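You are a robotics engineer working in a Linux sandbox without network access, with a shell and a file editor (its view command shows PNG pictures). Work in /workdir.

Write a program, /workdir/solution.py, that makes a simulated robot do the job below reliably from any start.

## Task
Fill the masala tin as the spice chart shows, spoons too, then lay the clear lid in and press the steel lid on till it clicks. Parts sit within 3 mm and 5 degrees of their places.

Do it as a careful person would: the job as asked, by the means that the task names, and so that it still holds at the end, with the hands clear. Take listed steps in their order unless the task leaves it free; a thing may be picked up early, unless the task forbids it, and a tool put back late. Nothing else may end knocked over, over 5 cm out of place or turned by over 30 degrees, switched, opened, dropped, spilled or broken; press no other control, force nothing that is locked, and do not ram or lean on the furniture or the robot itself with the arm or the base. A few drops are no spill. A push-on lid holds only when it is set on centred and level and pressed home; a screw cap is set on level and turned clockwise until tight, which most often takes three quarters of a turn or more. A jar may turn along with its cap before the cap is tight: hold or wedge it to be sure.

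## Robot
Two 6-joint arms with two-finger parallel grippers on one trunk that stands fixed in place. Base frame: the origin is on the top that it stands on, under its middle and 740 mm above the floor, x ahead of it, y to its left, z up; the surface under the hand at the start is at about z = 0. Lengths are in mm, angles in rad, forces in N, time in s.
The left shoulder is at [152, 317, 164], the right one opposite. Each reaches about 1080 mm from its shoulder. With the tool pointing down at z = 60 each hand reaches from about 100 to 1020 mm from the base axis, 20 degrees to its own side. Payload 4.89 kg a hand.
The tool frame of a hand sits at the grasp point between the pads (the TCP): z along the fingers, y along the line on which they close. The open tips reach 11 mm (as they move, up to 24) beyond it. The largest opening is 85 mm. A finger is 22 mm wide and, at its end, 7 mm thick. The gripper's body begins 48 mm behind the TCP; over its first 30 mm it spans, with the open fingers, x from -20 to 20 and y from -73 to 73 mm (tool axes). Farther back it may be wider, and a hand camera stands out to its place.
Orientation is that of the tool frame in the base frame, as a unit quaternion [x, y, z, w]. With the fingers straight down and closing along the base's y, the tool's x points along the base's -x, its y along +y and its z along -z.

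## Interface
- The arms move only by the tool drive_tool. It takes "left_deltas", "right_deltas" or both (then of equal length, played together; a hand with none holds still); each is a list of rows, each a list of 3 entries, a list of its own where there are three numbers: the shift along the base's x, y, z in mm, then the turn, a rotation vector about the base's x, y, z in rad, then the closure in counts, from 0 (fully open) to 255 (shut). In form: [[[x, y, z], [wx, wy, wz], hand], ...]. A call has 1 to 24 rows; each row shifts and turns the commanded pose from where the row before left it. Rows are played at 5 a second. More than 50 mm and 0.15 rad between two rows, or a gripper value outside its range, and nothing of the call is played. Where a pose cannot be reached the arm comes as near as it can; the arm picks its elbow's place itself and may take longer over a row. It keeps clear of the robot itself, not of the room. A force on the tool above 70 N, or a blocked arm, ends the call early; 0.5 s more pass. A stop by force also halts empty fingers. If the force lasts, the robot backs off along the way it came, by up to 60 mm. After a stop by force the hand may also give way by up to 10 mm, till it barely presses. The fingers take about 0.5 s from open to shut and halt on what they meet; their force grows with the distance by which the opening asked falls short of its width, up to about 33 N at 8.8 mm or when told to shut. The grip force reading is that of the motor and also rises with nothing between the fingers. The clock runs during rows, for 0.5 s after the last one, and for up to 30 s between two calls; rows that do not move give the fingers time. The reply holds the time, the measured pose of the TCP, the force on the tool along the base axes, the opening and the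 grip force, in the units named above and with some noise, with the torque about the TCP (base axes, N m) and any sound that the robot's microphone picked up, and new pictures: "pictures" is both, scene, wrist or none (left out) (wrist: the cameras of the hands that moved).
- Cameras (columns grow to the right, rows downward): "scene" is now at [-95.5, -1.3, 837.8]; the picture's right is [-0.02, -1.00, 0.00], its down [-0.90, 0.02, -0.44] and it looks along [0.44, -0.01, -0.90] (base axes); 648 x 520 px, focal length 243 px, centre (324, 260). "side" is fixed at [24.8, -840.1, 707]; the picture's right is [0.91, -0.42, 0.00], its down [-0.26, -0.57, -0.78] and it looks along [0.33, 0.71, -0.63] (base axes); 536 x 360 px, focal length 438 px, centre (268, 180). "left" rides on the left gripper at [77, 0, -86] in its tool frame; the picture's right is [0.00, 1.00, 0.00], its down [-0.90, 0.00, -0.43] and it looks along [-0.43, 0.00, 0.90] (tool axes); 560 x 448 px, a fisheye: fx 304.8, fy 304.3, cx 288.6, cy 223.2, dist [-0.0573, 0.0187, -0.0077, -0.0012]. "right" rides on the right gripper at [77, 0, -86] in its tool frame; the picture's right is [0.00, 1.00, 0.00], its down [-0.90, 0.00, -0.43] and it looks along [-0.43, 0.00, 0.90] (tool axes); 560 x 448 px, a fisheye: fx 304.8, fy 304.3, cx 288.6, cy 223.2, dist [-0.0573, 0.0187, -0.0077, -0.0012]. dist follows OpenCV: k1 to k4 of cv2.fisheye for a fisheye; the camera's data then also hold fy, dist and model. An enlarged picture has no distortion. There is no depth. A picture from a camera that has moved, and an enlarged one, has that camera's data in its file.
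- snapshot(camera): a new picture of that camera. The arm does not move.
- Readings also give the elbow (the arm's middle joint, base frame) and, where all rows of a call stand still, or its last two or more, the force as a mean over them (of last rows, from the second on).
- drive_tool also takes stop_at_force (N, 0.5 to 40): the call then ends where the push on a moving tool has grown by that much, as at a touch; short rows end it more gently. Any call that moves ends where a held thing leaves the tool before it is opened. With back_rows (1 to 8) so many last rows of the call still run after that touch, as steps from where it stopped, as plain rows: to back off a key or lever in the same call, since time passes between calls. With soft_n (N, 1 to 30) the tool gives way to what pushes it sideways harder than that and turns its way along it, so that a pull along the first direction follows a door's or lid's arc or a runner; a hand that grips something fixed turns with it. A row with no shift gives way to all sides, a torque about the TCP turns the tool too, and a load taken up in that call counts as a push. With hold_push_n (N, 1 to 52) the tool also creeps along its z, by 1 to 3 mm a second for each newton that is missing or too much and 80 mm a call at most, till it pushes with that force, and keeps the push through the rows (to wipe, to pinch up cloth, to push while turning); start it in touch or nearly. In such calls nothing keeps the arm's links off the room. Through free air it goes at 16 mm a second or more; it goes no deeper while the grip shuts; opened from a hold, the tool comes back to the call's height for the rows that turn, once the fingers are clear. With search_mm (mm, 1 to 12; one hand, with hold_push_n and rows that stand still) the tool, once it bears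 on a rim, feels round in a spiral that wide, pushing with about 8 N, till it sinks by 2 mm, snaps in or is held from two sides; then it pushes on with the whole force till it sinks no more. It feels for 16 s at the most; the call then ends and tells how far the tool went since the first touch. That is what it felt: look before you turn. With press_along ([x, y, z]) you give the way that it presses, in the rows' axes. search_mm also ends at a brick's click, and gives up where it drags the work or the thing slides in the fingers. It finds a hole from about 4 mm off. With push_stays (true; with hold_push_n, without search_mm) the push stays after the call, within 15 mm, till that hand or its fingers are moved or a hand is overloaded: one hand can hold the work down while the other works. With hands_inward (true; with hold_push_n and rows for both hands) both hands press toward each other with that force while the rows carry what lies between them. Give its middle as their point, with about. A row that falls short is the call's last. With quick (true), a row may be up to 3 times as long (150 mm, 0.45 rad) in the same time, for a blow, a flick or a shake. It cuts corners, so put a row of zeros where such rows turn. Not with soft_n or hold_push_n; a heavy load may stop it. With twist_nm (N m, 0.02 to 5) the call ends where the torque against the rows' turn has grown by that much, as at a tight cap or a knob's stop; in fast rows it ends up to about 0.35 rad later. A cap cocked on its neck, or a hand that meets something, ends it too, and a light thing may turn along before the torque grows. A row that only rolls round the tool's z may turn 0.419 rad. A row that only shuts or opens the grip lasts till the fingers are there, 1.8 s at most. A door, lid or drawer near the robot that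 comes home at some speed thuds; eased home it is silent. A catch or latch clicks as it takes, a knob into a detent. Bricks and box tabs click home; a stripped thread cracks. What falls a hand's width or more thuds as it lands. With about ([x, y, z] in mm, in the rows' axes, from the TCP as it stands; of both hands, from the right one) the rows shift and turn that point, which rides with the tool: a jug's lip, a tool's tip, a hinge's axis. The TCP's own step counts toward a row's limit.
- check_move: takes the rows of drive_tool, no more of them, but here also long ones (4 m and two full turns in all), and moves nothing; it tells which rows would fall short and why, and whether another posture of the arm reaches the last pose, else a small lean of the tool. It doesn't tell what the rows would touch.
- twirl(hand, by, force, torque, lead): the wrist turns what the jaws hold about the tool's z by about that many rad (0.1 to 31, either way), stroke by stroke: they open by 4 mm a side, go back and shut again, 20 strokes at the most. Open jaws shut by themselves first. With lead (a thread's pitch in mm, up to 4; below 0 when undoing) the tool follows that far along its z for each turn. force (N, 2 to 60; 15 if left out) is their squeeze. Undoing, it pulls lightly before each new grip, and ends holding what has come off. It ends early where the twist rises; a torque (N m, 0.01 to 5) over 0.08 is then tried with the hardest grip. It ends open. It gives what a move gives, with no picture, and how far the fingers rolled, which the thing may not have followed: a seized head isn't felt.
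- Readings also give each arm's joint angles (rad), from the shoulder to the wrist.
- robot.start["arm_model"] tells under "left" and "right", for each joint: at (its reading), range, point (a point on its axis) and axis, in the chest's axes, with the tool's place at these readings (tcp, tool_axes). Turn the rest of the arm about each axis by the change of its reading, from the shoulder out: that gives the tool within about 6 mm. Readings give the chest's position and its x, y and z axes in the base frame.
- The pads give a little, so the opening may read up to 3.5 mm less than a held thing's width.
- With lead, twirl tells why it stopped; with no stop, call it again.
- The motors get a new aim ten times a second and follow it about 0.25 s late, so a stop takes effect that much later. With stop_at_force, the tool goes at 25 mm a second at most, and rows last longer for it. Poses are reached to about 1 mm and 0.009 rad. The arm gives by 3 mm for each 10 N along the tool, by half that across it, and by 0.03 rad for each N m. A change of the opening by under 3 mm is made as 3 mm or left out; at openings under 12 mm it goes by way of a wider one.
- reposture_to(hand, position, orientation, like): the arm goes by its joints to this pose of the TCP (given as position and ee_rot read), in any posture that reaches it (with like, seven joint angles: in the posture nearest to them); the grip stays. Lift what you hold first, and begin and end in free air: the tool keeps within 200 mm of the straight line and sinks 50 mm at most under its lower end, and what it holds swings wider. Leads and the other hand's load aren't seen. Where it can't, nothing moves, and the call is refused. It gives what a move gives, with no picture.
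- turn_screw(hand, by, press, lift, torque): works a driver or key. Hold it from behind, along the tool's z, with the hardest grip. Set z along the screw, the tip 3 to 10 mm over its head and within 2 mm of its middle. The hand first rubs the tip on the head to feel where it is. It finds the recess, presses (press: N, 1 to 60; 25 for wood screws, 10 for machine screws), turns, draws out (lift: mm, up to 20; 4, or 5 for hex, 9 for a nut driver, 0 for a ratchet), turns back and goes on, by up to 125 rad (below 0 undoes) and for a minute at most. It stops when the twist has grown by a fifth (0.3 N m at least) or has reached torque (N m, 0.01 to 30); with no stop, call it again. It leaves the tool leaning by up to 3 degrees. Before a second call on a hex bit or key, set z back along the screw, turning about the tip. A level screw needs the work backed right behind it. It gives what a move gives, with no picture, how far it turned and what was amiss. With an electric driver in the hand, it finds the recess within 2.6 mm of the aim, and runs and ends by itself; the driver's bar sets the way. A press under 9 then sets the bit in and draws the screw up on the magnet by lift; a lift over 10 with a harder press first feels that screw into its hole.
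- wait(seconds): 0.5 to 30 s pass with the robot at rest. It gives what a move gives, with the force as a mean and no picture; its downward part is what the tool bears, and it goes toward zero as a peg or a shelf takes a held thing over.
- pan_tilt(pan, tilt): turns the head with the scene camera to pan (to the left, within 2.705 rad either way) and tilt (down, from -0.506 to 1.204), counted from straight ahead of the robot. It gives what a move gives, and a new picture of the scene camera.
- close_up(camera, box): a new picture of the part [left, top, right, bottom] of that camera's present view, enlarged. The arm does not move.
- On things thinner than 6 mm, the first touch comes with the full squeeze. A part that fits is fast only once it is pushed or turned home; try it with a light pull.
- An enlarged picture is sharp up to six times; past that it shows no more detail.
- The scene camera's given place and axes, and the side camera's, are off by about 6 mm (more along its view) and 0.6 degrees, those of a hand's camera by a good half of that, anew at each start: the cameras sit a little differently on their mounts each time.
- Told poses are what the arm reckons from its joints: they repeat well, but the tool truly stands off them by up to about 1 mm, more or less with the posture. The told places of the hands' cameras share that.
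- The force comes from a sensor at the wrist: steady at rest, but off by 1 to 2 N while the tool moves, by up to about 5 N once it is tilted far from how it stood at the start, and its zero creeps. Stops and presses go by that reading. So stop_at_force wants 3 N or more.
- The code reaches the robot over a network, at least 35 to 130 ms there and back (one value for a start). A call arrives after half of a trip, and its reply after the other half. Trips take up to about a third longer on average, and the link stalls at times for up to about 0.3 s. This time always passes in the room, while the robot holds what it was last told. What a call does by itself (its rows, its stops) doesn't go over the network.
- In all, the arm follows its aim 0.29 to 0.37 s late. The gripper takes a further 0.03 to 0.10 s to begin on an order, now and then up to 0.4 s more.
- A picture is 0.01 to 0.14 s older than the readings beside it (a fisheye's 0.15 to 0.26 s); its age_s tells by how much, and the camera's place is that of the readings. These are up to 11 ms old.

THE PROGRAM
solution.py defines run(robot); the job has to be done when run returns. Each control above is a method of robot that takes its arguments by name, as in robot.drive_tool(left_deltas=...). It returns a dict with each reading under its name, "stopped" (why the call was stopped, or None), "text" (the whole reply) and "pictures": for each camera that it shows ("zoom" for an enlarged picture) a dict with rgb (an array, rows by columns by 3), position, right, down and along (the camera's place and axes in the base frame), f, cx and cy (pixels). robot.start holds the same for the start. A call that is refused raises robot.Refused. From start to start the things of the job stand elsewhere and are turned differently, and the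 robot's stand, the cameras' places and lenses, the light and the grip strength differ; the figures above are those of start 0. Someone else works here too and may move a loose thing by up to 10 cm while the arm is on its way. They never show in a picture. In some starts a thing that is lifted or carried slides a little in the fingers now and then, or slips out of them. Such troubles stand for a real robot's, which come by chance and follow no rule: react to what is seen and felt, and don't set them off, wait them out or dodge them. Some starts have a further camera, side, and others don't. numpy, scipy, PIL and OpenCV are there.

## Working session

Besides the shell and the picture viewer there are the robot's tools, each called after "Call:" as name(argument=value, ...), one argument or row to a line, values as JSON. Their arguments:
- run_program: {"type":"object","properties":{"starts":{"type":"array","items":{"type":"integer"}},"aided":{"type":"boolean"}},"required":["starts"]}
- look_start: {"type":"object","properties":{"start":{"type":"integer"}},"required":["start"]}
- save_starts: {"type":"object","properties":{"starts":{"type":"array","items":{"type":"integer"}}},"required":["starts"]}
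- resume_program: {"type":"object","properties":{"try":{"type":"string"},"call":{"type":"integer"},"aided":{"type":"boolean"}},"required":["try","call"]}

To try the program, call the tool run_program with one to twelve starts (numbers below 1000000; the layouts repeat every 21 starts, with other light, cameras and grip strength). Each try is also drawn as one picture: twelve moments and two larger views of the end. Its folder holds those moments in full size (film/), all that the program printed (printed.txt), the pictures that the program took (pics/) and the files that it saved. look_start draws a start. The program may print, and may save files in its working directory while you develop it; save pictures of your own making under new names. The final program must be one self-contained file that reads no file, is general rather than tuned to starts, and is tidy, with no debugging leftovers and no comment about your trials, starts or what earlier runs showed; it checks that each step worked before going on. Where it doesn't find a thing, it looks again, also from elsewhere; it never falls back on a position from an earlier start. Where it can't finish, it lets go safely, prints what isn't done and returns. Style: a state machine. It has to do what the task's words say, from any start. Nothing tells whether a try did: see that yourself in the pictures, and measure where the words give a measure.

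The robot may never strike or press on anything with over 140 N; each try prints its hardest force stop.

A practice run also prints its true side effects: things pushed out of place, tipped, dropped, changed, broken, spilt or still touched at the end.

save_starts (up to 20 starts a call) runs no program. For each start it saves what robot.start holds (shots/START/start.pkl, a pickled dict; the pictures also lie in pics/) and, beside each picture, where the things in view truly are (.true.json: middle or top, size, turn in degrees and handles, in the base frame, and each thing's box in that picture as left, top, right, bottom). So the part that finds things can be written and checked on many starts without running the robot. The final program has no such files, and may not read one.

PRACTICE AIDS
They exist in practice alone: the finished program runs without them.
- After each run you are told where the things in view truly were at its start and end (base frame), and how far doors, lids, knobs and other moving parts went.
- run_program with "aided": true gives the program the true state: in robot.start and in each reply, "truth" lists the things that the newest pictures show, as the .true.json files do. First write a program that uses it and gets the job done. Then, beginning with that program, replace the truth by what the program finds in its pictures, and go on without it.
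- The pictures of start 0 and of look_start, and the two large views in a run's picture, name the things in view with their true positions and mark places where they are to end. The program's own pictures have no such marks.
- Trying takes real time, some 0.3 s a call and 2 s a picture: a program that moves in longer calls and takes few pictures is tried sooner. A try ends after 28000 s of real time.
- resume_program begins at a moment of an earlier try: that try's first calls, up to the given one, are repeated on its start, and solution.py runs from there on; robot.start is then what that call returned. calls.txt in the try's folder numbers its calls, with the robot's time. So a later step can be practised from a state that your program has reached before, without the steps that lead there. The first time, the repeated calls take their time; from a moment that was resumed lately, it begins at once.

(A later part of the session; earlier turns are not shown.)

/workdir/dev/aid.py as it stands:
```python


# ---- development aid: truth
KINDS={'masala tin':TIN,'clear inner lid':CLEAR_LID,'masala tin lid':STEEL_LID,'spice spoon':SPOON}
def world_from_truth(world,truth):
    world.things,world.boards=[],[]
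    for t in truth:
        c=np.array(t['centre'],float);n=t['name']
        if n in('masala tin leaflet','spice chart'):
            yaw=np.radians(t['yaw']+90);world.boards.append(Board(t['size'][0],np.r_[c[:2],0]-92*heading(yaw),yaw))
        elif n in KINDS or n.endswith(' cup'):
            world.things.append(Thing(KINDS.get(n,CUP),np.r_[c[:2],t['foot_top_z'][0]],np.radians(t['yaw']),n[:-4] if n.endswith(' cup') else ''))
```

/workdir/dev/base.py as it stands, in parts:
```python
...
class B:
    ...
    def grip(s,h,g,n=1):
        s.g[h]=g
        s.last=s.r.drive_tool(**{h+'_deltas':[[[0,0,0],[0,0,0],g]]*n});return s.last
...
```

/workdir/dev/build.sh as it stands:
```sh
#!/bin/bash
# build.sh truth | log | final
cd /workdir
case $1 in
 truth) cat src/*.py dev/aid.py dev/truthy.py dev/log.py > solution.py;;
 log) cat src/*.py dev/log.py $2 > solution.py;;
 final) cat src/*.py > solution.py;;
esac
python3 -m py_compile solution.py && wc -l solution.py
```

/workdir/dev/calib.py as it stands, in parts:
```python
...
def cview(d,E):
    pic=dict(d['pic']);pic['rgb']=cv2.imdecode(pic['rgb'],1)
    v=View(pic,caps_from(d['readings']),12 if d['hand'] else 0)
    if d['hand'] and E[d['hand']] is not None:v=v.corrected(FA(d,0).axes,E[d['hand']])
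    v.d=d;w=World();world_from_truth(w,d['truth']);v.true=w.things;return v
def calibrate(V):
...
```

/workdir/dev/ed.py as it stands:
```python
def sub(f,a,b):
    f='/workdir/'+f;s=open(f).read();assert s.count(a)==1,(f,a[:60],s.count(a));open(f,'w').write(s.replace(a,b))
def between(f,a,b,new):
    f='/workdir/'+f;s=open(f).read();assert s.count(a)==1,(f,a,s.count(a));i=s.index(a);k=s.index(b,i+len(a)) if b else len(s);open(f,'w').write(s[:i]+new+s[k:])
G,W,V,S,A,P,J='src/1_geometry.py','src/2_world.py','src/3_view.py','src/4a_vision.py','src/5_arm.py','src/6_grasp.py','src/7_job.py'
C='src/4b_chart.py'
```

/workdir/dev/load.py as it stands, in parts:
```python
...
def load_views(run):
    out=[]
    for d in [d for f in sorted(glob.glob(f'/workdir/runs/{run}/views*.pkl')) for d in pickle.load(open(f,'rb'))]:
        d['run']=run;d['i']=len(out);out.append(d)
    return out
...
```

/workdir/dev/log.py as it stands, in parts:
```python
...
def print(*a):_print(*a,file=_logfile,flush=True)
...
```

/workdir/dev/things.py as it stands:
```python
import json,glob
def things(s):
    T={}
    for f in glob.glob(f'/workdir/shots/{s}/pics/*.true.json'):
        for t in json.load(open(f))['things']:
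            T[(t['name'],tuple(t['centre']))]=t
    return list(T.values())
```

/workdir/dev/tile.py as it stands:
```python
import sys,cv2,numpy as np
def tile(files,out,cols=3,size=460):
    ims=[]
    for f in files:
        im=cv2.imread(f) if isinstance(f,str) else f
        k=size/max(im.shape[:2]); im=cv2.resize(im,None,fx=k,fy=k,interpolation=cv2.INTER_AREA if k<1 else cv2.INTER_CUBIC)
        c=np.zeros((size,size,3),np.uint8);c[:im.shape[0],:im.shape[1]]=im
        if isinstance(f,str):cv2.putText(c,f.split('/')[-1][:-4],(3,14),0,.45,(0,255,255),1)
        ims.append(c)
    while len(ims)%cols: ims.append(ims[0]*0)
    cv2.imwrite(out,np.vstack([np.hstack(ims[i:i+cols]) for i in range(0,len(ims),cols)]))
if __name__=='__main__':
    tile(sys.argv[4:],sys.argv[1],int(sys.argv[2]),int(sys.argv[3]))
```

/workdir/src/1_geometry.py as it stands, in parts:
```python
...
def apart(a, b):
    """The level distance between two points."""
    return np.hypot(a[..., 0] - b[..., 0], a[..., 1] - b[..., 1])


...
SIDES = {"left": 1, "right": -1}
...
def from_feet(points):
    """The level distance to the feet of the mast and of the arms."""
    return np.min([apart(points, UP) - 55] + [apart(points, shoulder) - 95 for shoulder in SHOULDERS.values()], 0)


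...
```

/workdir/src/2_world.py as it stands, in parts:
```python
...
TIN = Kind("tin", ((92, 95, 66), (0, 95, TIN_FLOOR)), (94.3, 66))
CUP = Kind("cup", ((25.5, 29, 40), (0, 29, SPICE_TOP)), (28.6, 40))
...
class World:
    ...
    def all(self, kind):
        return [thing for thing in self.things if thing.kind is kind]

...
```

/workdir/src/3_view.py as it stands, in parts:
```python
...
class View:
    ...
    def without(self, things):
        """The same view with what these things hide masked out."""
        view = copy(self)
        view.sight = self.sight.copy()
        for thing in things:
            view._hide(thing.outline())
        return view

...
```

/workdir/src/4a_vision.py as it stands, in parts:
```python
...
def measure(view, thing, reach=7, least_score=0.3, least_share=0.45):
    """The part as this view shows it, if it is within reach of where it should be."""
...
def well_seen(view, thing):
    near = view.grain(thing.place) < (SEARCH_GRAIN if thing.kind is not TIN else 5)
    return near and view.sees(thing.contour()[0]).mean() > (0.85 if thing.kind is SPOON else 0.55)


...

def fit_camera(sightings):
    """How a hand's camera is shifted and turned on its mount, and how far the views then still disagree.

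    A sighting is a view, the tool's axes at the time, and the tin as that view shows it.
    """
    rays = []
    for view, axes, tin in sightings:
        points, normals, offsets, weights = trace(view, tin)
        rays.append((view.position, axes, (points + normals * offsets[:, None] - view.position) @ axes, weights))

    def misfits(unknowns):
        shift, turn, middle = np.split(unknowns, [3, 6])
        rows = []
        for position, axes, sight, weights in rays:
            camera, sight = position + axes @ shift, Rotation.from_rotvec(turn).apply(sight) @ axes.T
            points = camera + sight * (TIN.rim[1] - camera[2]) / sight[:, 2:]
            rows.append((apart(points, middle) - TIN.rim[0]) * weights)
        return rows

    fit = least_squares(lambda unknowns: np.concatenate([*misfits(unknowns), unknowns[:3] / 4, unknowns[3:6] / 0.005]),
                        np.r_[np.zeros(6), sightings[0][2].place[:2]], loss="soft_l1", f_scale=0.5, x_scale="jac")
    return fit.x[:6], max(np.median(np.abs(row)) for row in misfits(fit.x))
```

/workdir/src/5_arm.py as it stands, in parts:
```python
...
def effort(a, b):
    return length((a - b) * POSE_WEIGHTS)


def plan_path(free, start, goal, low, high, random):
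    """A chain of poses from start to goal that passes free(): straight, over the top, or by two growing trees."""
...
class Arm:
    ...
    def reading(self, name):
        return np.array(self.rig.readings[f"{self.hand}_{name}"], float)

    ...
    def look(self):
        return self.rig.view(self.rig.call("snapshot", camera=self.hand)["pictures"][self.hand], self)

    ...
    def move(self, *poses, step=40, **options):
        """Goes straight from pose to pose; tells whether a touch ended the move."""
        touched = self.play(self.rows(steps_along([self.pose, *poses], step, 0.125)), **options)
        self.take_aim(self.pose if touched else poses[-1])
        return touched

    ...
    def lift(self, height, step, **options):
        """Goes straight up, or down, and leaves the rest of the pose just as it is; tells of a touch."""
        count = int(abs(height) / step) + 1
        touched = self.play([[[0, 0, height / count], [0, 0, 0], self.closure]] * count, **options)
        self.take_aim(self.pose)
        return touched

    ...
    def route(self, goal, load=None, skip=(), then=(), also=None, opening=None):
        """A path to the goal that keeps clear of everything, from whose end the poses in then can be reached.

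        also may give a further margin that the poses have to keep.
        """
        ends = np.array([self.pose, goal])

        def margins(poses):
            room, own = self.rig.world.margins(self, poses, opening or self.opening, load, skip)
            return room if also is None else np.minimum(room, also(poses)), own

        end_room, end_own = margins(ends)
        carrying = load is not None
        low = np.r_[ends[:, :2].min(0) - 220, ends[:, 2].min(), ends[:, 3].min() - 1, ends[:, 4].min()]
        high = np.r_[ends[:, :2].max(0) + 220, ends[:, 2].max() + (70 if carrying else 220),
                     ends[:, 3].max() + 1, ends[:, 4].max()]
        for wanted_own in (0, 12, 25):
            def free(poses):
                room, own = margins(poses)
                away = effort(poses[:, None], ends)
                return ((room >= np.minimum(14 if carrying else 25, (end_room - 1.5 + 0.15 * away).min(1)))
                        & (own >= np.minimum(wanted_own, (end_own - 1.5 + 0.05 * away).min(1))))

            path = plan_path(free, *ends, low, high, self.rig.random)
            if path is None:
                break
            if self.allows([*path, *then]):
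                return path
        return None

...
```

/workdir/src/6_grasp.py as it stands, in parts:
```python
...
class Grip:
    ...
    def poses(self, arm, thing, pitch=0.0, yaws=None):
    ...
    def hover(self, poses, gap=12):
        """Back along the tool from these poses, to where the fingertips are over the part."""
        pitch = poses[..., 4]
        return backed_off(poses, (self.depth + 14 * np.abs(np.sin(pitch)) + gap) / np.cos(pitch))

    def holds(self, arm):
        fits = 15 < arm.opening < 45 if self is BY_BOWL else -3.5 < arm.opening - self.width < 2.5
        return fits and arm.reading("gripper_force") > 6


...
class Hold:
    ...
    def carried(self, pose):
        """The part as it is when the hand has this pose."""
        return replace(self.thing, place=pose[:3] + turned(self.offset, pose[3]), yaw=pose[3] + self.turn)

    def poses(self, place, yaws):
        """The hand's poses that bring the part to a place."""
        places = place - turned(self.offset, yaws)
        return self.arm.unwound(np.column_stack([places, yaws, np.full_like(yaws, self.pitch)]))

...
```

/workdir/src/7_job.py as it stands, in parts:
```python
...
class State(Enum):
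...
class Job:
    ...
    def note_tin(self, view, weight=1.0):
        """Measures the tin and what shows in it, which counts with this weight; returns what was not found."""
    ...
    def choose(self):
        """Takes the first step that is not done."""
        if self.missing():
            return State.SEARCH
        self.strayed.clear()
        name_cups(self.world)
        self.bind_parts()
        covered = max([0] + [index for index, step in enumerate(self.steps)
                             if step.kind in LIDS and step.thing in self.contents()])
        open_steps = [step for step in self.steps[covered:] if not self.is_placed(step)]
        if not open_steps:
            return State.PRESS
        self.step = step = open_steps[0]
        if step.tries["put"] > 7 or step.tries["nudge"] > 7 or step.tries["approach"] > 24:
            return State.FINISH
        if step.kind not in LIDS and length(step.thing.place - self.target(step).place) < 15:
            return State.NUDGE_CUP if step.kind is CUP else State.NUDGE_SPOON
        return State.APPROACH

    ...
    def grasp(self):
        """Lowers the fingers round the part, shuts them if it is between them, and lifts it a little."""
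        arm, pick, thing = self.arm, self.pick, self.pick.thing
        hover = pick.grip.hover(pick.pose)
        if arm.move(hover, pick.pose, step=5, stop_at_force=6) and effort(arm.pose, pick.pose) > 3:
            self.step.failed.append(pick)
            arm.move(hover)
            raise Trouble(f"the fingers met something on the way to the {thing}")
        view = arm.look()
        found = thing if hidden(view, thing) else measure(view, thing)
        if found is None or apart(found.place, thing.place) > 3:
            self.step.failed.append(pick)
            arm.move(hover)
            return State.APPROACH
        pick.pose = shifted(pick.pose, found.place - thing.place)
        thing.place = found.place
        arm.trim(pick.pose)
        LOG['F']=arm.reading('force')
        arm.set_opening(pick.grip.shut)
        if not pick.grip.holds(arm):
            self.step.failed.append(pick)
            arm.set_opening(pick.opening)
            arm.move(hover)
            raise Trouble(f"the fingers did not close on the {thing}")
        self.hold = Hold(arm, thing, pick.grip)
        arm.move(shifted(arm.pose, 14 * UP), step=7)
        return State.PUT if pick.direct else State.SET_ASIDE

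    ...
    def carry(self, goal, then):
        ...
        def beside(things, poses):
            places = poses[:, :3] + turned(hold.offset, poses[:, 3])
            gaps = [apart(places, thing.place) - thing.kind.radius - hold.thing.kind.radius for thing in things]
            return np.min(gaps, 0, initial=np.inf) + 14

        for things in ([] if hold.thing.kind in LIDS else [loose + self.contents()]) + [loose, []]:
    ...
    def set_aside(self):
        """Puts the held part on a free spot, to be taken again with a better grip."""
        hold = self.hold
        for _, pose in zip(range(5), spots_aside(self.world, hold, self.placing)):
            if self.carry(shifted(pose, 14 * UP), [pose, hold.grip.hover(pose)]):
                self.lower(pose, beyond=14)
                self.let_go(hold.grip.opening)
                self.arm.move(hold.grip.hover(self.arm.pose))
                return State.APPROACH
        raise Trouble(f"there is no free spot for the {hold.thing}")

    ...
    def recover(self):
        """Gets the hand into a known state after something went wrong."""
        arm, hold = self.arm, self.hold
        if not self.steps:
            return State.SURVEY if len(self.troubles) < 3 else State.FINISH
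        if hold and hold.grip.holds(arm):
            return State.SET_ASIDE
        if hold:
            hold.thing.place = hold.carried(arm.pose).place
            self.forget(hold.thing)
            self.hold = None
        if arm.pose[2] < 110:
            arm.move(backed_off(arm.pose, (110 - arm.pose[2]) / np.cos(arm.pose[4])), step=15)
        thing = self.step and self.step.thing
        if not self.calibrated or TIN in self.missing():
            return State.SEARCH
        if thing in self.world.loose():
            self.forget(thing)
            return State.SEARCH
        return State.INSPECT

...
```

```bash
cd /workdir && grep -h "camera [345]" runs/03[12]_*/log.txt | cut -c1-80; cat dev/calib.py dev/load.py
```

```text
   camera 5 [ 0.9 -0.1  0.2 -0.2 -0.9  2.2] spread 0.28
   camera 5 [ 3.2 -0.5 -5.2 -4.9 -0.7  0.4] spread 0.26
   camera 5 [-4.2  1.3  8.5 -4.   1.8  7.6] spread 0.22
   camera 5 [ 5.7 -4.3 -4.9  2.  -5.8  0.2] spread 0.19
   camera 5 [ -1.5  -1.3   2.7   1.7 -10.5  -0.1] spread 0.29
   camera 5 [ 4.1  1.9 -3.1  1.4 -4.3 -0.1] spread 0.24
   camera 5 [ 1.9 -1.2  3.6  3.  -1.9  2.2] spread 0.20
   camera 5 [ 4.1 -2.4 -2.7  3.5 -4.1 -0.2] spread 0.21
   camera 5 [-0.4  3.8 -0.3 -3.7  1.4 -0.1] spread 0.20
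   camera 5 [ 1.1 -0.3  0.4  0.3  1.1 -0.2] spread 0.20
   camera 5 [  0.3  -5.1  -3.8  -0.1  -3.8 -13.3] spread 0.27
   camera 5 [-0.3  1.2  7.3 -4.3 -0.1 -0.4] spread 0.27
   camera 5 [ 1.4  2.9 -4.7 -2.3 -4.1 -1.1] spread 0.39
   camera 5 [ 5.7 -0.8 -0.9 -0.5 -0.8 -1.8] spread 0.25
   camera 5 [ 3.  -0.8 -3.6 -4.   2.9  0.1] spread 0.25
   camera 5 [ 3.5  0.5  1.1  1.2 -0.8 -1.4] spread 0.31
   camera 5 [ 1.9 -0.   1.7 -1.9 -9.1  0.3] spread 0.25
   camera 5 [ 3.9  1.8 -5.3 -0.8  1.  -2. ] spread 0.21
   camera 5 [ 1.4 -0.5 -1.6  0.7 -6.3  1.7] spread 0.27
   camera 5 [ 1.8  1.4 -3.5 -4.8 -4.9 -0.9] spread 0.28
   camera 5 [ 3.   2.  -5.8  3.3 -7.1 -2.7] spread 0.26
   camera 5 [ 2.6 -1.8 -1.1 -9.2  4.7 -0.2] spread 0.31
   camera 5 [ 5.4  0.2 -0.3  4.1 -1.   0.1] spread 0.20
   camera 5 [ 5.1 -1.8 -3.1 -5.   6.6  0.8] spread 0.19
   camera 5 [-1.3 -4.6  3.  -3.8 -5.3  0.3] spread 0.21
   camera 5 [ 6.4  4.1 -3.8 -1.  -4.8 -0.1] spread 0.24
   camera 5 [ 0.2 -2.8  0.7  6.  -3.8 -4.3] spread 0.21
   camera 5 [  7.1  -0.8  -0.9  -7.4  -6.2 -20.6] spread 0.24
   camera 5 [ 0.9  0.3  2.2 -4.3  2.8 -0. ] spread 0.20
   camera 5 [ 4.2 -1.3 -7.9 -3.  -1.7  1.6] spread 0.31
   camera 5 [ 0.9 -1.6 -2.4 -1.7 -3.1  0.8] spread 0.20
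   camera 5 [ 7.5  2.8 -5.5  2.1  0.6  0.3] spread 0.28
   camera 5 [ 3.  -0.3 -3.9 -1.7 -1.6 -0.3] spread 0.21
   camera 5 [ 7.5  0.2 -1.7  0.  -5.3 -0.2] spread 0.19
   camera 5 [ 1.2  3.8  0.2  1.5  2.1 -0.7] spread 0.20
   camera 5 [ 1.6 -1.1 -0.4  5.4 -2.7  0.9] spread 0.25
   camera 5 [-0.7 -0.8  0.8 -1.1 -0.3  0.3] spread 0.19
   camera 5 [ 4.4 -1.2 -2.9  1.4 -0.  -0.1] spread 0.18
   camera 5 [ 0.1 -4.4 -4.  -0.6 -2.5 -3.1] spread 0.27
   camera 5 [-0.4  0.9  7.4 -5.3 -0.2 -0.5] spread 0.24
"""per-run camera calibration from the recorded calibrate views"""
from load import *
import load
RUNS=['020_start1','020_start11','020_start16','026_start2','027_start4','027_start9']
VERB=0
class FA:
    def __init__(s,d,e):s.axes=Rotation.from_quat(d['readings'][d['hand']+'_ee_rot']).as_matrix();s.camera_error=e
def cview(d,E):
    pic=dict(d['pic']);pic['rgb']=cv2.imdecode(pic['rgb'],1)
    v=View(pic,caps_from(d['readings']),12 if d['hand'] else 0)
    if d['hand'] and E[d['hand']] is not None:v=v.corrected(FA(d,0).axes,E[d['hand']])
    v.d=d;w=World();world_from_truth(w,d['truth']);v.true=w.things;return v
def calibrate(V):
    E={h:None for h in SIDES};S={}
    for h in SIDES:
        s=S[h]=[]
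        for d in V:
            if d['state']=='calibrate' and d['hand']==h:
                v=cview(d,E);t=[t for t in v.true if t.kind is TIN]
                f=t and measure(v,t[0],30)
                if f:s.append((v,FA(d,0).axes,f))
    F={h:fit_camera(S[h]) for h in SIDES};VERB and print([round(float(f[1]),2) for f in F.values()])
    return {h:F[h][0] if F[h][1]<.6 else fit_camera(S[h][2:])[0] for h in SIDES},S
if __name__=='__main__':
    np.set_printoptions(suppress=True,precision=1,linewidth=200)
    out={}
    for r in RUNS:
        V=load_views(r);E,S=calibrate(V);out[r]=E
        for h in SIDES:
            res=[]
            for v,_,f in S[h]:
                w=cview(v.d,E);t=[t for t in w.true if t.kind is TIN][0];g=measure(w,t);res.append(np.r_[(g.place-t.place)[:2],0,g.share])
            res=np.array(res);print(r,h,len(res),E[h]*[1,1,1,1e3,1e3,1e3],'mean',res[:,:2].mean(0),'sd',res[:,:3].std(0).round(2).tolist(),'z %.1f share %.2f'%(res[:,2].mean(),res[:,3].min()))
    pickle.dump(out,open('/workdir/dev/cal.pkl','wb'))
"""exec all src parts into this namespace"""
import glob,pickle,json,sys,os
sys.path.insert(0,'/workdir/dev')
for _f in sorted(glob.glob('/workdir/src/*.py')):
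    exec(compile(open(_f).read(),_f,'exec'))
from things import things as true_things
from tile import tile
def shot(s): return pickle.load(open(f'/workdir/shots/{s}/start.pkl','rb'))
def pose_from(reply,h):
    A=Rotation.from_quat(reply[h+'_ee_rot']).as_matrix()
    return np.r_[reply[h+'_position'],np.arctan2(-A[0,1],A[1,1]),np.arctan2(A[2,0],-A[2,2])]
def caps_from(reply):
    return MAST+[c for h in SIDES for c in Skeleton(h,pose_from(reply,h)).capsules(reply[h+'_grip_width'])]
exec(open('/workdir/dev/aid.py').read())
def load_views(run):
    out=[]
    for d in [d for f in sorted(glob.glob(f'/workdir/runs/{run}/views*.pkl')) for d in pickle.load(open(f,'rb'))]:
        d['run']=run;d['i']=len(out);out.append(d)
    return out
def make_view(d):
    pic=dict(d['pic']);pic['rgb']=cv2.imdecode(pic['rgb'],1)
    v=View(pic,caps_from(d['readings']));v.d=d;w=World();world_from_truth(w,d['truth']);v.true=w.things;return v
def polar(view,c,r0,r1,step=.25,n=180):
    r=np.arange(r0,r1,step);P=c+r[:,None,None]*heading(around(n))[None]
    col,seen=view.sample(P);return np.clip(np.exp(col)-8,0,255).astype(np.uint8)[...,::-1].copy(),seen
```

```bash
cd /workdir/dev && cat > /tmp/t_roll.py <<'E'
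import sys;sys.path.insert(0,'/workdir/dev')
from calib import *
np.set_printoptions(suppress=True,precision=1,linewidth=200)
src=open('/workdir/src/4a_vision.py').read();i=src.index('def fit_camera');code=src[i:]
exec(code.replace('def fit_camera','def fit2').replace('unknowns[3:6] / 0.005','unknowns[3:6] / [0.005,0.005,0.0005]'))
for run in sys.argv[1:]:
    V=load_views(run);E,S=calibrate(V)
    for h in SIDES:
        for name,f in(('old',fit_camera),('new',fit2)):
            e,sp=f(S[h]);res=[]
            for d in V[:70]:
                if d['hand']==h and d['state'] in('calibrate','search','inspect','approach'):
                    v=cview(d,{h:e})
                    for t in v.true:
                        if t.kind is CUP and well_seen(v,t):
                            g=measure(v,t)
                            if g:res.append(np.r_[(g.place-t.place)[:2],apart(t.place,np.array(d['readings'][h+'_position']))])
                if len(res)>40:break
            res=np.array(res);print(run,h,name,e*[1,1,1,1e3,1e3,1e3],'%.2f'%sp,len(res),'rms %.2f'%np.sqrt((res[:,:2]**2).sum(1).mean()) if len(res) else '')
E
python3 /tmp/t_roll.py 032_start15 031_start7 031_start2
```

```text
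032_start15 left old [ 0.2 -2.8  0.7  6.  -3.8 -4.3] 0.21 33 rms 1.23
032_start15 left new [ 0.1 -2.5  0.7  6.1 -3.6 -0. ] 0.21 33 rms 1.38
032_start15 right old [  7.1  -0.8  -0.9  -7.5  -6.3 -20.6] 0.24 39 rms 2.94
032_start15 right new [ 7.2  0.9 -0.8 -7.5 -6.6 -0. ] 0.28 39 rms 1.54
031_start7 left old [  0.3  -5.1  -3.8  -0.1  -3.8 -13.3] 0.27 43 rms 1.82
031_start7 left new [ 0.2 -4.2 -3.9 -0.2 -3.3 -0. ] 0.31 43 rms 1.63
031_start7 right old [-0.3  1.2  7.3 -4.3 -0.1 -0.4] 0.26 40 rms 1.81
031_start7 right new [-0.3  1.2  7.3 -4.3 -0.1 -0. ] 0.26 39 rms 1.80
031_start2 left old [-4.2  1.3  8.5 -4.   1.8  7.5] 0.22 43 rms 1.81
031_start2 left new [-4.2  0.7  8.6 -4.   1.5  0. ] 0.23 44 rms 2.08
031_start2 right old [ 5.7 -4.3 -4.9  2.  -5.8  0.2] 0.19 27 rms 1.47
031_start2 right new [ 5.7 -4.3 -4.9  2.  -5.8  0. ] 0.19 27 rms 1.45
```

```bash
cd /workdir && grep -n "search\|calibrate" runs/031_start7/log.txt | cut -c1-300 | head -5; sed -n 1,40p dev/t_spoon2.py
```

```text
3:[13] t19 cpu0.2 search None tin[300.  62.]
6:[14] t39 cpu8.2 calibrate None tin[300.  48.] cup[ 403. -116.] cup[344. 293.] spo[446.  88.] cup[132. -33.] cup[201. 282.] cup[491.   5.]
8:[30] t66 cpu8.3 calibrate None tin[299.  48.] cup[ 401. -116.] cup[347. 291.] spo[445.  86.] cup[130. -28.] cup[203. 282.] cup[489.   2.]
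9:[47] t107 cpu4.2 search None tin[299.  48.] cup[ 402. -116.] cup[347. 293.] spo[447.  88.] cup[134. -31.] cup[204. 280.] cup[491.   4.] ste[ 191. -239.] spo[17. 28.] cup[441. 329.] cup[ 443. -278.] cle[261. 479.]
64:[283] t394 cpu2.0 search turmeric spoon tin[300.  49.] cup[300.  50.] cup[328.  -6.] spo[361.  45.] cup[240.  52.] cup[334.  99.] cup[361.  45.] ste[ 194. -238.] cup[266.  -2.] cup[272. 103.] cle[261. 479.] spo[ 16. -34.]
from load import *
import collections
np.set_printoptions(suppress=True,precision=2,linewidth=200)
R=sum([pickle.load(open(f,'rb')) for f in glob.glob('/tmp/sp?.pkl')],[])
G=collections.defaultdict(list)
for r in R:G[r['place'][2],r['true'],bool(r['ok'])].append(r)
ims=[]
for k in sorted(G):
    g=G[k];print(k,len(g),*[np.percentile([r[x] for r in g],[0,5,50,95,100]) for x in('score','share')])
    if k[2] or k[1]:
        g=sorted(g,key=lambda r:(r['score']+r['share'])*(1 if k[1] else -1))[:20]
        row=[np.clip(np.exp(r['patch'])-8,0,255).astype(np.uint8)[...,::-1] for r in g];row+=[row[0]*0]*(20-len(row));im=np.hstack(row).copy();cv2.putText(im,str((float(k[0]),)+k[1:]),(2,12),0,.45,(0,255,255));ims.append(im)
cv2.imwrite('/workdir/v/t.png',np.vstack(ims))
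```

```bash
cd /workdir/dev && cat > /tmp/e.py <<'E'
import sys;sys.path.insert(0,'/workdir/dev')
from ed import *
sub(G,"apart(points, shoulder) - 95 for","apart(points, shoulder) - 70 for")
sub(P,'arm.reading("gripper_force") > 6','arm.reading("gripper_force") > 2.5')
sub(S,'''    fit = least_squares(lambda unknowns: np.concatenate([*misfits(unknowns), unknowns[:3] / 4, unknowns[3:6] / 0.005]),
''','''    spreads = np.array([4, 4, 4, 0.005, 0.005, 0.0005])  # a round rim tells nothing of a roll about the tool's z
    fit = least_squares(lambda unknowns: np.concatenate([*misfits(unknowns), unknowns[:6] / spreads]),
''')
between(A,"        ends = np.array([self.pose, goal])\n","            path = plan_path(free",'''        ends, carrying = np.array([self.pose, goal]), load is not None

        def margins(poses):
            room, own = self.rig.world.margins(self, poses, opening or self.opening, load, skip)
            return np.column_stack([room, own, also(poses) if also else room])

        at_ends = margins(ends) - 1.5
        low = np.r_[ends[:, :2].min(0) - 220, ends[:, 2].min(), ends[:, 3].min() - 1, ends[:, 4].min()]
        high = np.r_[ends[:, :2].max(0) + 220, ends[:, 2].max() + (70 if carrying else 220),
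                     ends[:, 3].max() + 1, ends[:, 4].max()]
        for wanted_own in (0, 12, 25):
            def free(poses):
                """The margins may start out as small as they are at the ends, but have to grow."""
                away = effort(poses[:, None], ends)[..., None]
                least = np.minimum((at_ends + away * [0.15, 0.05, 0.5]).min(1), [14 if carrying else 25, wanted_own, 0])
                untouched = np.minimum((at_ends[:, 0] + apart(poses[:, None], ends)).min(1), 2)
                margin = margins(poses)
                return (margin >= least).all(1) & (margin[:, 0] >= untouched)

''')
sub(J,"            return np.min(gaps, 0, initial=np.inf) + 14\n","            return np.min([*gaps, np.full(len(poses), 99)], 0)\n")
sub(J,'''            self.step.failed.append(pick)
            arm.move(hover)
            return State.APPROACH
''','''            self.step.failed.append(pick)
            arm.move(hover)
            return State.CHOOSE
''')
sub(J,'''                self.arm.move(hold.grip.hover(self.arm.pose))
                return State.APPROACH
''','''                self.arm.move(hold.grip.hover(self.arm.pose))
                return State.CHOOSE
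''')
E
python3 /tmp/e.py; sed -n 1,30p resume.py
```

```text
"""resume.py RUN [CALL]: lists the resumable moments, or appends that moment's state to solution.py"""
import pickle,sys
D=pickle.load(open(f'/workdir/runs/{sys.argv[1]}/dumps.pkl','rb'))
if len(sys.argv)<3:print([(pickle.loads(d)['call'],pickle.loads(d)['step']) for d in D])
else:open('/workdir/solution.py','a').write('\nRESUME=%r\n'%[d for d in D if pickle.loads(d)['call']==int(sys.argv[2])][-1])
```

```bash
cd /workdir/dev && cat > /tmp/e.py <<'E'
import sys;sys.path.insert(0,'/workdir/dev')
from ed import *
sub(A,"also(poses) if also else room])","also(poses) if also else np.zeros(len(poses))])")
sub(J,'''        if hold and hold.grip.holds(arm):
            return State.SET_ASIDE
''','''        if hold and hold.grip.holds(arm):
            arm.lift(max(TIN.height + 15 - hold.carried(arm.pose).place[2], 0), 15)
            self.note_tin(arm.look().without([hold.carried(arm.pose)]))
            self.tin_seen_by = None
            return State.SET_ASIDE
''')
E
python3 /tmp/e.py; ./build.sh log
```

```text
2004 solution.py
```

Call:
run_program(
  starts=[10,11,12,13,14,15,16,19],
  aided=true,
)

```text
start 10: the program ran to its end; ended at 635 s after 437 calls; force stops 0; side effects: none; picture: runs/033_start10/film.png
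truly, at the start (base frame, mm): masala tin middle [294.0, 186.0, 33.0], turned -94.0 degrees; salt cup middle [451.0, -55.0, 20.0], turned -132.0 degrees; turmeric cup middle [211.0, 24.0, 20.0], turned -84.0 degrees; mustard cup middle [30.0, 263.0, 20.0], turned -58.0 degrees; coriander cup middle [132.0, 142.0, 20.0], turned -78.0 degrees; chilli cup middle [376.0, 339.0, 20.0], turned -152.0 degrees; cardamom cup middle [475.0, 235.0, 20.0], turned -153.0 degrees; cumin cup middle [325.0, 13.0, 20.0], turned 77.0 degrees; spice spoon middle [153.0, 323.0, 5.0], turned -175.0 degrees; spice spoon middle [457.0, 431.0, 5.0], turned -117.0 degrees; clear inner lid middle [297.0, 555.0, 9.0], turned 82.0 degrees; masala tin lid middle [180.0, -216.0, 18.0], turned -155.0 degrees; spice chart middle [619.0, -42.0, 133.0], turned -93.0 degrees; masala tin leaflet middle [655.0, 418.0, 133.0], turned -92.0 degrees
truly, at the end (base frame, mm): masala tin middle [294.0, 186.0, 33.0], turned -94.0 degrees; salt cup middle [294.0, 187.0, 24.0], turned -64.0 degrees; turmeric cup middle [234.0, 189.0, 24.0], turned -45.0 degrees; mustard cup middle [261.0, 136.0, 24.0], turned 179.0 degrees; coriander cup middle [322.0, 133.0, 24.0], turned -97.0 degrees; chilli cup middle [355.0, 183.0, 24.0], turned -149.0 degrees; cardamom cup middle [327.0, 236.0, 24.0], turned -110.0 degrees; cumin cup middle [267.0, 240.0, 24.0], turned 43.0 degrees; spice spoon middle [355.0, 182.0, 33.0], turned -93.0 degrees; spice spoon middle [234.0, 189.0, 33.0], turned -93.0 degrees; clear inner lid middle [294.0, 186.0, 53.0], turned 1.0 degrees; masala tin lid middle [294.0, 186.0, 72.0], turned -84.0 degrees; masala tin leaflet middle [655.0, 418.0, 133.0], turned -92.0 degrees
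JUDGE salt 1.0 ring [0.6 1.1 0.7 0.5 0.5 0.7] yaw -3.0 spoons [(1.0, 0, 33.0), (0.5, 0, 33.0)] lids [(0.0, 53.0), (0.0, 72.0)] tilts []
closed True troubles ['stopped in row 3 (left hand): the held thing left the tool; the comman'] tries chilli spoon:ap3pu1 turmeric spoon:ap1pu1nu1

start 11: the program ran to its end; ended at 25 s after 18 calls; force stops 0; side effects: none; picture: runs/033_start11/film.png
truly, at the start (base frame, mm): masala tin middle [207.0, 93.0, 33.0], turned -125.0 degrees; salt cup middle [72.0, -249.0, 20.0], turned 15.0 degrees; turmeric cup middle [-17.0, 147.0, 20.0], turned -14.0 degrees; mustard cup middle [547.0, 282.0, 20.0], turned -37.0 degrees; coriander cup middle [462.0, 132.0, 20.0], turned -126.0 degrees; chilli cup middle [351.0, 202.0, 20.0], turned 130.0 degrees; cardamom cup middle [174.0, -133.0, 20.0], turned -160.0 degrees; cumin cup middle [378.0, 82.0, 20.0], turned -129.0 degrees; spice spoon middle [44.0, 223.0, 5.0], turned -168.0 degrees; spice spoon middle [474.0, 353.0, 5.0], turned 161.0 degrees; clear inner lid middle [252.0, 396.0, 9.0], turned -43.0 degrees; masala tin lid middle [-94.0, -188.0, 18.0], turned -131.0 degrees; masala tin leaflet middle [659.0, 90.0, 133.0], turned -124.0 degrees; spice chart middle [400.0, -255.0, 133.0], turned -118.0 degrees
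truly, at the end (base frame, mm): masala tin middle [207.0, 93.0, 33.0], turned -125.0 degrees; salt cup middle [72.0, -249.0, 20.0], turned 15.0 degrees; turmeric cup middle [-17.0, 147.0, 20.0], turned -14.0 degrees; mustard cup middle [547.0, 282.0, 20.0], turned -37.0 degrees; coriander cup middle [462.0, 132.0, 20.0], turned -126.0 degrees; chilli cup middle [351.0, 202.0, 20.0], turned 130.0 degrees; cardamom cup middle [174.0, -133.0, 20.0], turned -160.0 degrees; cumin cup middle [378.0, 82.0, 20.0], turned -129.0 degrees; spice spoon middle [44.0, 223.0, 5.0], turned -168.0 degrees; spice spoon middle [474.0, 353.0, 5.0], turned 161.0 degrees; clear inner lid middle [252.0, 396.0, 9.0], turned -43.0 degrees; masala tin lid middle [-94.0, -188.0, 18.0], turned -131.0 degrees; masala tin leaflet middle [659.0, 90.0, 133.0], turned -124.0 degrees; spice chart middle [400.0, -255.0, 133.0], turned -118.0 degrees
JUDGE salt 367.7 ring [187.1 228.7 335.3 277.9 202.4 223.7] yaw 123.7 spoons [(152.0, 158, 5.0), (366.5, 127, 5.0)] lids [(306.3, 9.0), (411.8, 18.0)] tilts []
closed False troubles ['the right arm has no clear way', 'the right arm has no clear way', 'the right arm has no clear way'] tries

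start 12: the program ran to its end; ended at 648 s after 436 calls; force stops 0; side effects: none; picture: runs/033_start12/film.png
truly, at the start (base frame, mm): masala tin middle [264.0, 148.0, 33.0], turned -87.0 degrees; salt cup middle [358.0, -104.0, 20.0], turned 36.0 degrees; turmeric cup middle [125.0, -10.0, 20.0], turned 77.0 degrees; mustard cup middle [261.0, 375.0, 20.0], turned -180.0 degrees; coriander cup middle [85.0, 159.0, 20.0], turned 111.0 degrees; chilli cup middle [58.0, 283.0, 20.0], turned 78.0 degrees; cardamom cup middle [345.0, -7.0, 20.0], turned 107.0 degrees; cumin cup middle [431.0, 9.0, 20.0], turned 81.0 degrees; spice spoon middle [431.0, 253.0, 5.0], turned 22.0 degrees; spice spoon middle [420.0, 182.0, 5.0], turned 34.0 degrees; clear inner lid middle [301.0, 569.0, 9.0], turned 146.0 degrees; masala tin lid middle [162.0, -188.0, 18.0], turned 102.0 degrees; spice chart middle [609.0, 12.0, 133.0], turned -84.0 degrees; masala tin leaflet middle [566.0, 406.0, 133.0], turned -84.0 degrees
truly, at the end (base frame, mm): masala tin middle [233.0, 82.0, 33.0], turned -87.0 degrees; salt cup middle [233.0, 82.0, 24.0], turned 55.0 degrees; turmeric cup middle [172.0, 73.0, 24.0], turned -143.0 degrees; mustard cup middle [209.0, 25.0, 24.0], turned 65.0 degrees; coriander cup middle [269.0, 33.0, 24.0], turned 127.0 degrees; chilli cup middle [293.0, 88.0, 24.0], turned 104.0 degrees; cardamom cup middle [255.0, 137.0, 24.0], turned 46.0 degrees; cumin cup middle [196.0, 130.0, 24.0], turned 46.0 degrees; spice spoon middle [172.0, 75.0, 33.0], turned -83.0 degrees; spice spoon middle [292.0, 89.0, 33.0], turned -84.0 degrees; clear inner lid middle [232.0, 83.0, 54.0], turned 44.0 degrees; masala tin lid middle [233.0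, 82.0, 72.0], turned 122.0 degrees; masala tin leaflet middle [566.0, 406.0, 133.0], turned -84.0 degrees
JUDGE salt 0.0 ring [1.6 1.  1.3 1.7 0.4 1.6] yaw 7.2 spoons [(1.2, 0, 33.0), (1.2, -1, 33.0)] lids [(1.4, 54.0), (0.0, 72.0)] tilts []
closed True troubles ['the tin did not stay in its place for the calibration'] tries turmeric cup:ap1pu1nu1 turmeric spoon:ap1pu1nu1

start 13: the program ran to its end; ended at 619 s after 434 calls; force stops 0; side effects: none; picture: runs/033_start13/film.png
truly, at the start (base frame, mm): masala tin middle [317.0, -99.0, 33.0], turned -70.0 degrees; salt cup middle [134.0, -209.0, 20.0], turned 91.0 degrees; turmeric cup middle [498.0, -136.0, 20.0], turned 74.0 degrees; mustard cup middle [335.0, 93.0, 20.0], turned -73.0 degrees; coriander cup middle [128.0, -112.0, 20.0], turned -62.0 degrees; chilli cup middle [213.0, 57.0, 20.0], turned 106.0 degrees; cardamom cup middle [482.0, -239.0, 20.0], turned 12.0 degrees; cumin cup middle [456.0, 29.0, 20.0], turned 136.0 degrees; spice spoon middle [295.0, 172.0, 5.0], turned -31.0 degrees; spice spoon middle [412.0, 161.0, 5.0], turned 75.0 degrees; clear inner lid middle [59.0, 174.0, 9.0], turned -72.0 degrees; masala tin lid middle [388.0, -482.0, 18.0], turned 169.0 degrees; masala tin leaflet middle [579.0, 290.0, 133.0], turned -79.0 degrees; spice chart middle [687.0, -163.0, 133.0], turned -79.0 degrees
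truly, at the end (base frame, mm): masala tin middle [318.0, -99.0, 33.0], turned -70.0 degrees; salt cup middle [318.0, -99.0, 24.0], turned 117.0 degrees; turmeric cup middle [260.0, -114.0, 24.0], turned 55.0 degrees; mustard cup middle [302.0, -157.0, 24.0], turned -139.0 degrees; coriander cup middle [360.0, -141.0, 24.0], turned -142.0 degrees; chilli cup middle [377.0, -84.0, 24.0], turned -175.0 degrees; cardamom cup middle [335.0, -41.0, 24.0], turned 59.0 degrees; cumin cup middle [276.0, -56.0, 24.0], turned 105.0 degrees; spice spoon middle [259.0, -113.0, 33.0], turned -76.0 degrees; spice spoon middle [377.0, -84.0, 33.0], turned -75.0 degrees; clear inner lid middle [319.0, -100.0, 53.0], turned -103.0 degrees; masala tin lid middle [318.0, -99.0, 72.0], turned -126.0 degrees; masala tin leaflet middle [579.0, 290.0, 133.0], turned -79.0 degrees
JUDGE salt 0.0 ring [0.4 1.3 0.4 0.6 0.4 0.8] yaw 14.4 spoons [(1.1, 0, 33.0), (0.4, 1, 33.0)] lids [(1.4, 53.0), (0.0, 72.0)] tilts []
closed True troubles [] tries salt cup:ap3pu1 chilli cup:ap1pu1nu1 turmeric spoon:ap1pu1nu1

start 14: the program ran to its end; ended at 630 s after 451 calls; force stops 0; side effects: none; picture: runs/033_start14/film.png
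truly, at the start (base frame, mm): masala tin middle [321.0, 69.0, 33.0], turned -106.0 degrees; salt cup middle [108.0, -9.0, 20.0], turned 21.0 degrees; turmeric cup middle [119.0, 88.0, 20.0], turned 9.0 degrees; mustard cup middle [502.0, 284.0, 20.0], turned 155.0 degrees; coriander cup middle [267.0, 245.0, 20.0], turned -119.0 degrees; chilli cup middle [369.0, 252.0, 20.0], turned -98.0 degrees; cardamom cup middle [469.0, -43.0, 20.0], turned -67.0 degrees; cumin cup middle [484.0, 193.0, 20.0], turned 13.0 degrees; spice spoon middle [502.0, 86.0, 5.0], turned -23.0 degrees; spice spoon middle [539.0, 454.0, 5.0], turned 18.0 degrees; clear inner lid middle [366.0, 488.0, 9.0], turned -77.0 degrees; masala tin lid middle [140.0, -224.0, 18.0], turned -161.0 degrees; spice chart middle [605.0, -174.0, 133.0], turned -101.0 degrees; masala tin leaflet middle [699.0, 258.0, 133.0], turned -107.0 degrees
truly, at the end (base frame, mm): masala tin middle [321.0, 69.0, 33.0], turned -106.0 degrees; salt cup middle [322.0, 68.0, 24.0], turned 36.0 degrees; turmeric cup middle [262.0, 82.0, 24.0], turned 50.0 degrees; mustard cup middle [278.0, 25.0, 24.0], turned 163.0 degrees; coriander cup middle [338.0, 10.0, 24.0], turned -165.0 degrees; chilli cup middle [381.0, 55.0, 24.0], turned -95.0 degrees; cardamom cup middle [364.0, 111.0, 24.0], turned -69.0 degrees; cumin cup middle [304.0, 127.0, 24.0], turned -63.0 degrees; spice spoon middle [526.0, 0.0, 5.0], turned -10.0 degrees; spice spoon middle [539.0, 454.0, 5.0], turned 18.0 degrees; clear inner lid middle [366.0, 488.0, 9.0], turned -77.0 degrees; masala tin lid middle [140.0, -224.0, 18.0], turned -161.0 degrees
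JUDGE salt 1.4 ring [1.4 0.9 1.1 1.5 0.2 2. ] yaw -13.9 spoons [(156.1, 94, 5.0), (430.1, 122, 5.0)] lids [(421.4, 9.0), (344.4, 18.0)] tilts [('spice spoon', 180)]
closed False troubles ['stopped in row 10 (left hand): the held thing left the tool; the comma'] tries salt cup:ap3pu2 cardamom cup:ap1pu1nu1

start 15: the program ran to its end; ended at 649 s after 471 calls; force stops 0; side effects: none; picture: runs/033_start15/film.png
truly, at the start (base frame, mm): masala tin middle [297.0, 133.0, 33.0], turned -92.0 degrees; salt cup middle [275.0, -23.0, 20.0], turned -76.0 degrees; turmeric cup middle [108.0, -35.0, 20.0], turned 40.0 degrees; mustard cup middle [178.0, 329.0, 20.0], turned -165.0 degrees; coriander cup middle [100.0, 215.0, 20.0], turned -78.0 degrees; chilli cup middle [438.0, 477.0, 20.0], turned 176.0 degrees; cardamom cup middle [457.0, 166.0, 20.0], turned -135.0 degrees; cumin cup middle [462.0, 6.0, 20.0], turned -64.0 degrees; spice spoon middle [273.0, 302.0, 5.0], turned 101.0 degrees; spice spoon middle [434.0, 330.0, 5.0], turned 159.0 degrees; clear inner lid middle [217.0, 477.0, 9.0], turned -3.0 degrees; masala tin lid middle [274.0, -267.0, 18.0], turned 109.0 degrees; spice chart middle [630.0, -72.0, 133.0], turned -84.0 degrees; masala tin leaflet middle [628.0, 333.0, 133.0], turned -92.0 degrees
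truly, at the end (base frame, mm): masala tin middle [297.0, 134.0, 33.0], turned -92.0 degrees; salt cup middle [298.0, 134.0, 24.0], turned -68.0 degrees; turmeric cup middle [237.0, 134.0, 24.0], turned 101.0 degrees; mustard cup middle [268.0, 81.0, 24.0], turned -129.0 degrees; coriander cup middle [328.0, 82.0, 24.0], turned -51.0 degrees; chilli cup middle [358.0, 134.0, 24.0], turned 158.0 degrees; cardamom cup middle [327.0, 187.0, 24.0], turned -78.0 degrees; cumin cup middle [266.0, 186.0, 24.0], turned -109.0 degrees; spice spoon middle [357.0, 135.0, 33.0], turned -90.0 degrees; spice spoon middle [238.0, 135.0, 33.0], turned -90.0 degrees; clear inner lid middle [298.0, 133.0, 53.0], turned -117.0 degrees; masala tin lid middle [297.0, 134.0, 72.0], turned 157.0 degrees; masala tin leaflet middle [628.0, 333.0, 133.0], turned -92.0 degrees
JUDGE salt 1.0 ring [0.8 0.3 0.8 0.8 0.3 0.4] yaw 0.6 spoons [(0.6, -1, 33.0), (2.2, -1, 33.0)] lids [(1.4, 53.0), (0.0, 72.0)] tilts []
closed True troubles [] tries turmeric cup:ap1pu1nu1 chilli cup:ap3pu1 turmeric spoon:ap1pu1nu1

start 16: the program ran to its end; ended at 683 s after 465 calls; force stops 0; side effects: none; picture: runs/033_start16/film.png
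truly, at the start (base frame, mm): masala tin middle [191.0, -105.0, 33.0], turned -79.0 degrees; salt cup middle [527.0, -421.0, 20.0], turned 83.0 degrees; turmeric cup middle [356.0, -34.0, 20.0], turned 160.0 degrees; mustard cup middle [372.0, 202.0, 20.0], turned 105.0 degrees; coriander cup middle [457.0, 14.0, 20.0], turned 160.0 degrees; chilli cup middle [101.0, 32.0, 20.0], turned -156.0 degrees; cardamom cup middle [418.0, -148.0, 20.0], turned 90.0 degrees; cumin cup middle [456.0, -288.0, 20.0], turned -32.0 degrees; spice spoon middle [319.0, 50.0, 5.0], turned 120.0 degrees; spice spoon middle [341.0, 124.0, 5.0], turned -161.0 degrees; clear inner lid middle [111.0, 218.0, 9.0], turned 97.0 degrees; masala tin lid middle [304.0, -522.0, 18.0], turned 61.0 degrees; spice chart middle [657.0, -250.0, 133.0], turned -82.0 degrees; masala tin leaflet middle [610.0, 154.0, 133.0], turned -75.0 degrees
truly, at the end (base frame, mm): masala tin middle [192.0, -105.0, 33.0], turned -79.0 degrees; salt cup middle [192.0, -105.0, 24.0], turned 145.0 degrees; turmeric cup middle [133.0, -117.0, 24.0], turned 118.0 degrees; mustard cup middle [172.0, -163.0, 24.0], turned 116.0 degrees; coriander cup middle [232.0, -151.0, 24.0], turned 93.0 degrees; chilli cup middle [251.0, -94.0, 24.0], turned -119.0 degrees; cardamom cup middle [213.0, -48.0, 24.0], turned 122.0 degrees; cumin cup middle [153.0, -59.0, 24.0], turned 84.0 degrees; spice spoon middle [251.0, -94.0, 33.0], turned -80.0 degrees; spice spoon middle [133.0, -116.0, 33.0], turned -79.0 degrees; clear inner lid middle [192.0, -106.0, 53.0], turned -59.0 degrees; masala tin lid middle [192.0, -105.0, 72.0], turned 159.0 degrees
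JUDGE salt 0.0 ring [0.5 0.6 0.9 0.9 0.5 1. ] yaw 10.7 spoons [(0.5, -1, 33.0), (0.5, 0, 33.0)] lids [(1.0, 53.0), (0.0, 72.0)] tilts []
closed True troubles [] tries turmeric cup:ap1pu1nu1 coriander cup:ap1pu1nu2 turmeric spoon:ap1pu1nu1 clear lid:ap4pu2

start 19: the program ran to its end; ended at 571 s after 400 calls; force stops 0; side effects: none; picture: runs/033_start19/film.png
truly, at the start (base frame, mm): masala tin middle [321.0, 114.0, 33.0], turned 81.0 degrees; salt cup middle [60.0, 106.0, 20.0], turned -51.0 degrees; turmeric cup middle [439.0, -214.0, 20.0], turned -80.0 degrees; mustard cup middle [479.0, 426.0, 20.0], turned 157.0 degrees; coriander cup middle [180.0, 285.0, 20.0], turned -20.0 degrees; chilli cup middle [355.0, 357.0, 20.0], turned 0.0 degrees; cardamom cup middle [455.0, -87.0, 20.0], turned 128.0 degrees; cumin cup middle [481.0, 31.0, 20.0], turned 84.0 degrees; spice spoon middle [365.0, 567.0, 5.0], turned 40.0 degrees; spice spoon middle [494.0, 138.0, 5.0], turned 72.0 degrees; clear inner lid middle [224.0, 536.0, 9.0], turned 168.0 degrees; masala tin lid middle [171.0, -190.0, 18.0], turned 98.0 degrees; spice chart middle [619.0, -116.0, 133.0], turned -96.0 degrees; masala tin leaflet middle [688.0, 329.0, 133.0], turned -95.0 degrees
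truly, at the end (base frame, mm): masala tin middle [322.0, 114.0, 33.0], turned 81.0 degrees; salt cup middle [323.0, 114.0, 24.0], turned 0.0 degrees; turmeric cup middle [262.0, 121.0, 24.0], turned -109.0 degrees; mustard cup middle [286.0, 65.0, 24.0], turned -179.0 degrees; coriander cup middle [346.0, 59.0, 24.0], turned -30.0 degrees; chilli cup middle [383.0, 107.0, 24.0], turned -5.0 degrees; cardamom cup middle [359.0, 163.0, 24.0], turned 137.0 degrees; cumin cup middle [298.0, 170.0, 24.0], turned 33.0 degrees; spice spoon middle [263.0, 122.0, 33.0], turned -97.0 degrees; spice spoon middle [382.0, 108.0, 33.0], turned -97.0 degrees; clear inner lid middle [322.0, 114.0, 53.0], turned 87.0 degrees; masala tin lid middle [322.0, 114.0, 72.0], turned 116.0 degrees
JUDGE salt 1.0 ring [0.9 0.5 0.5 0.1 0.5 1. ] yaw -6.6 spoons [(1.5, 0, 33.0), (1.0, 0, 33.0)] lids [(0.0, 53.0), (0.0, 72.0)] tilts []
closed True troubles [] tries turmeric spoon:ap1pu1nu1
```

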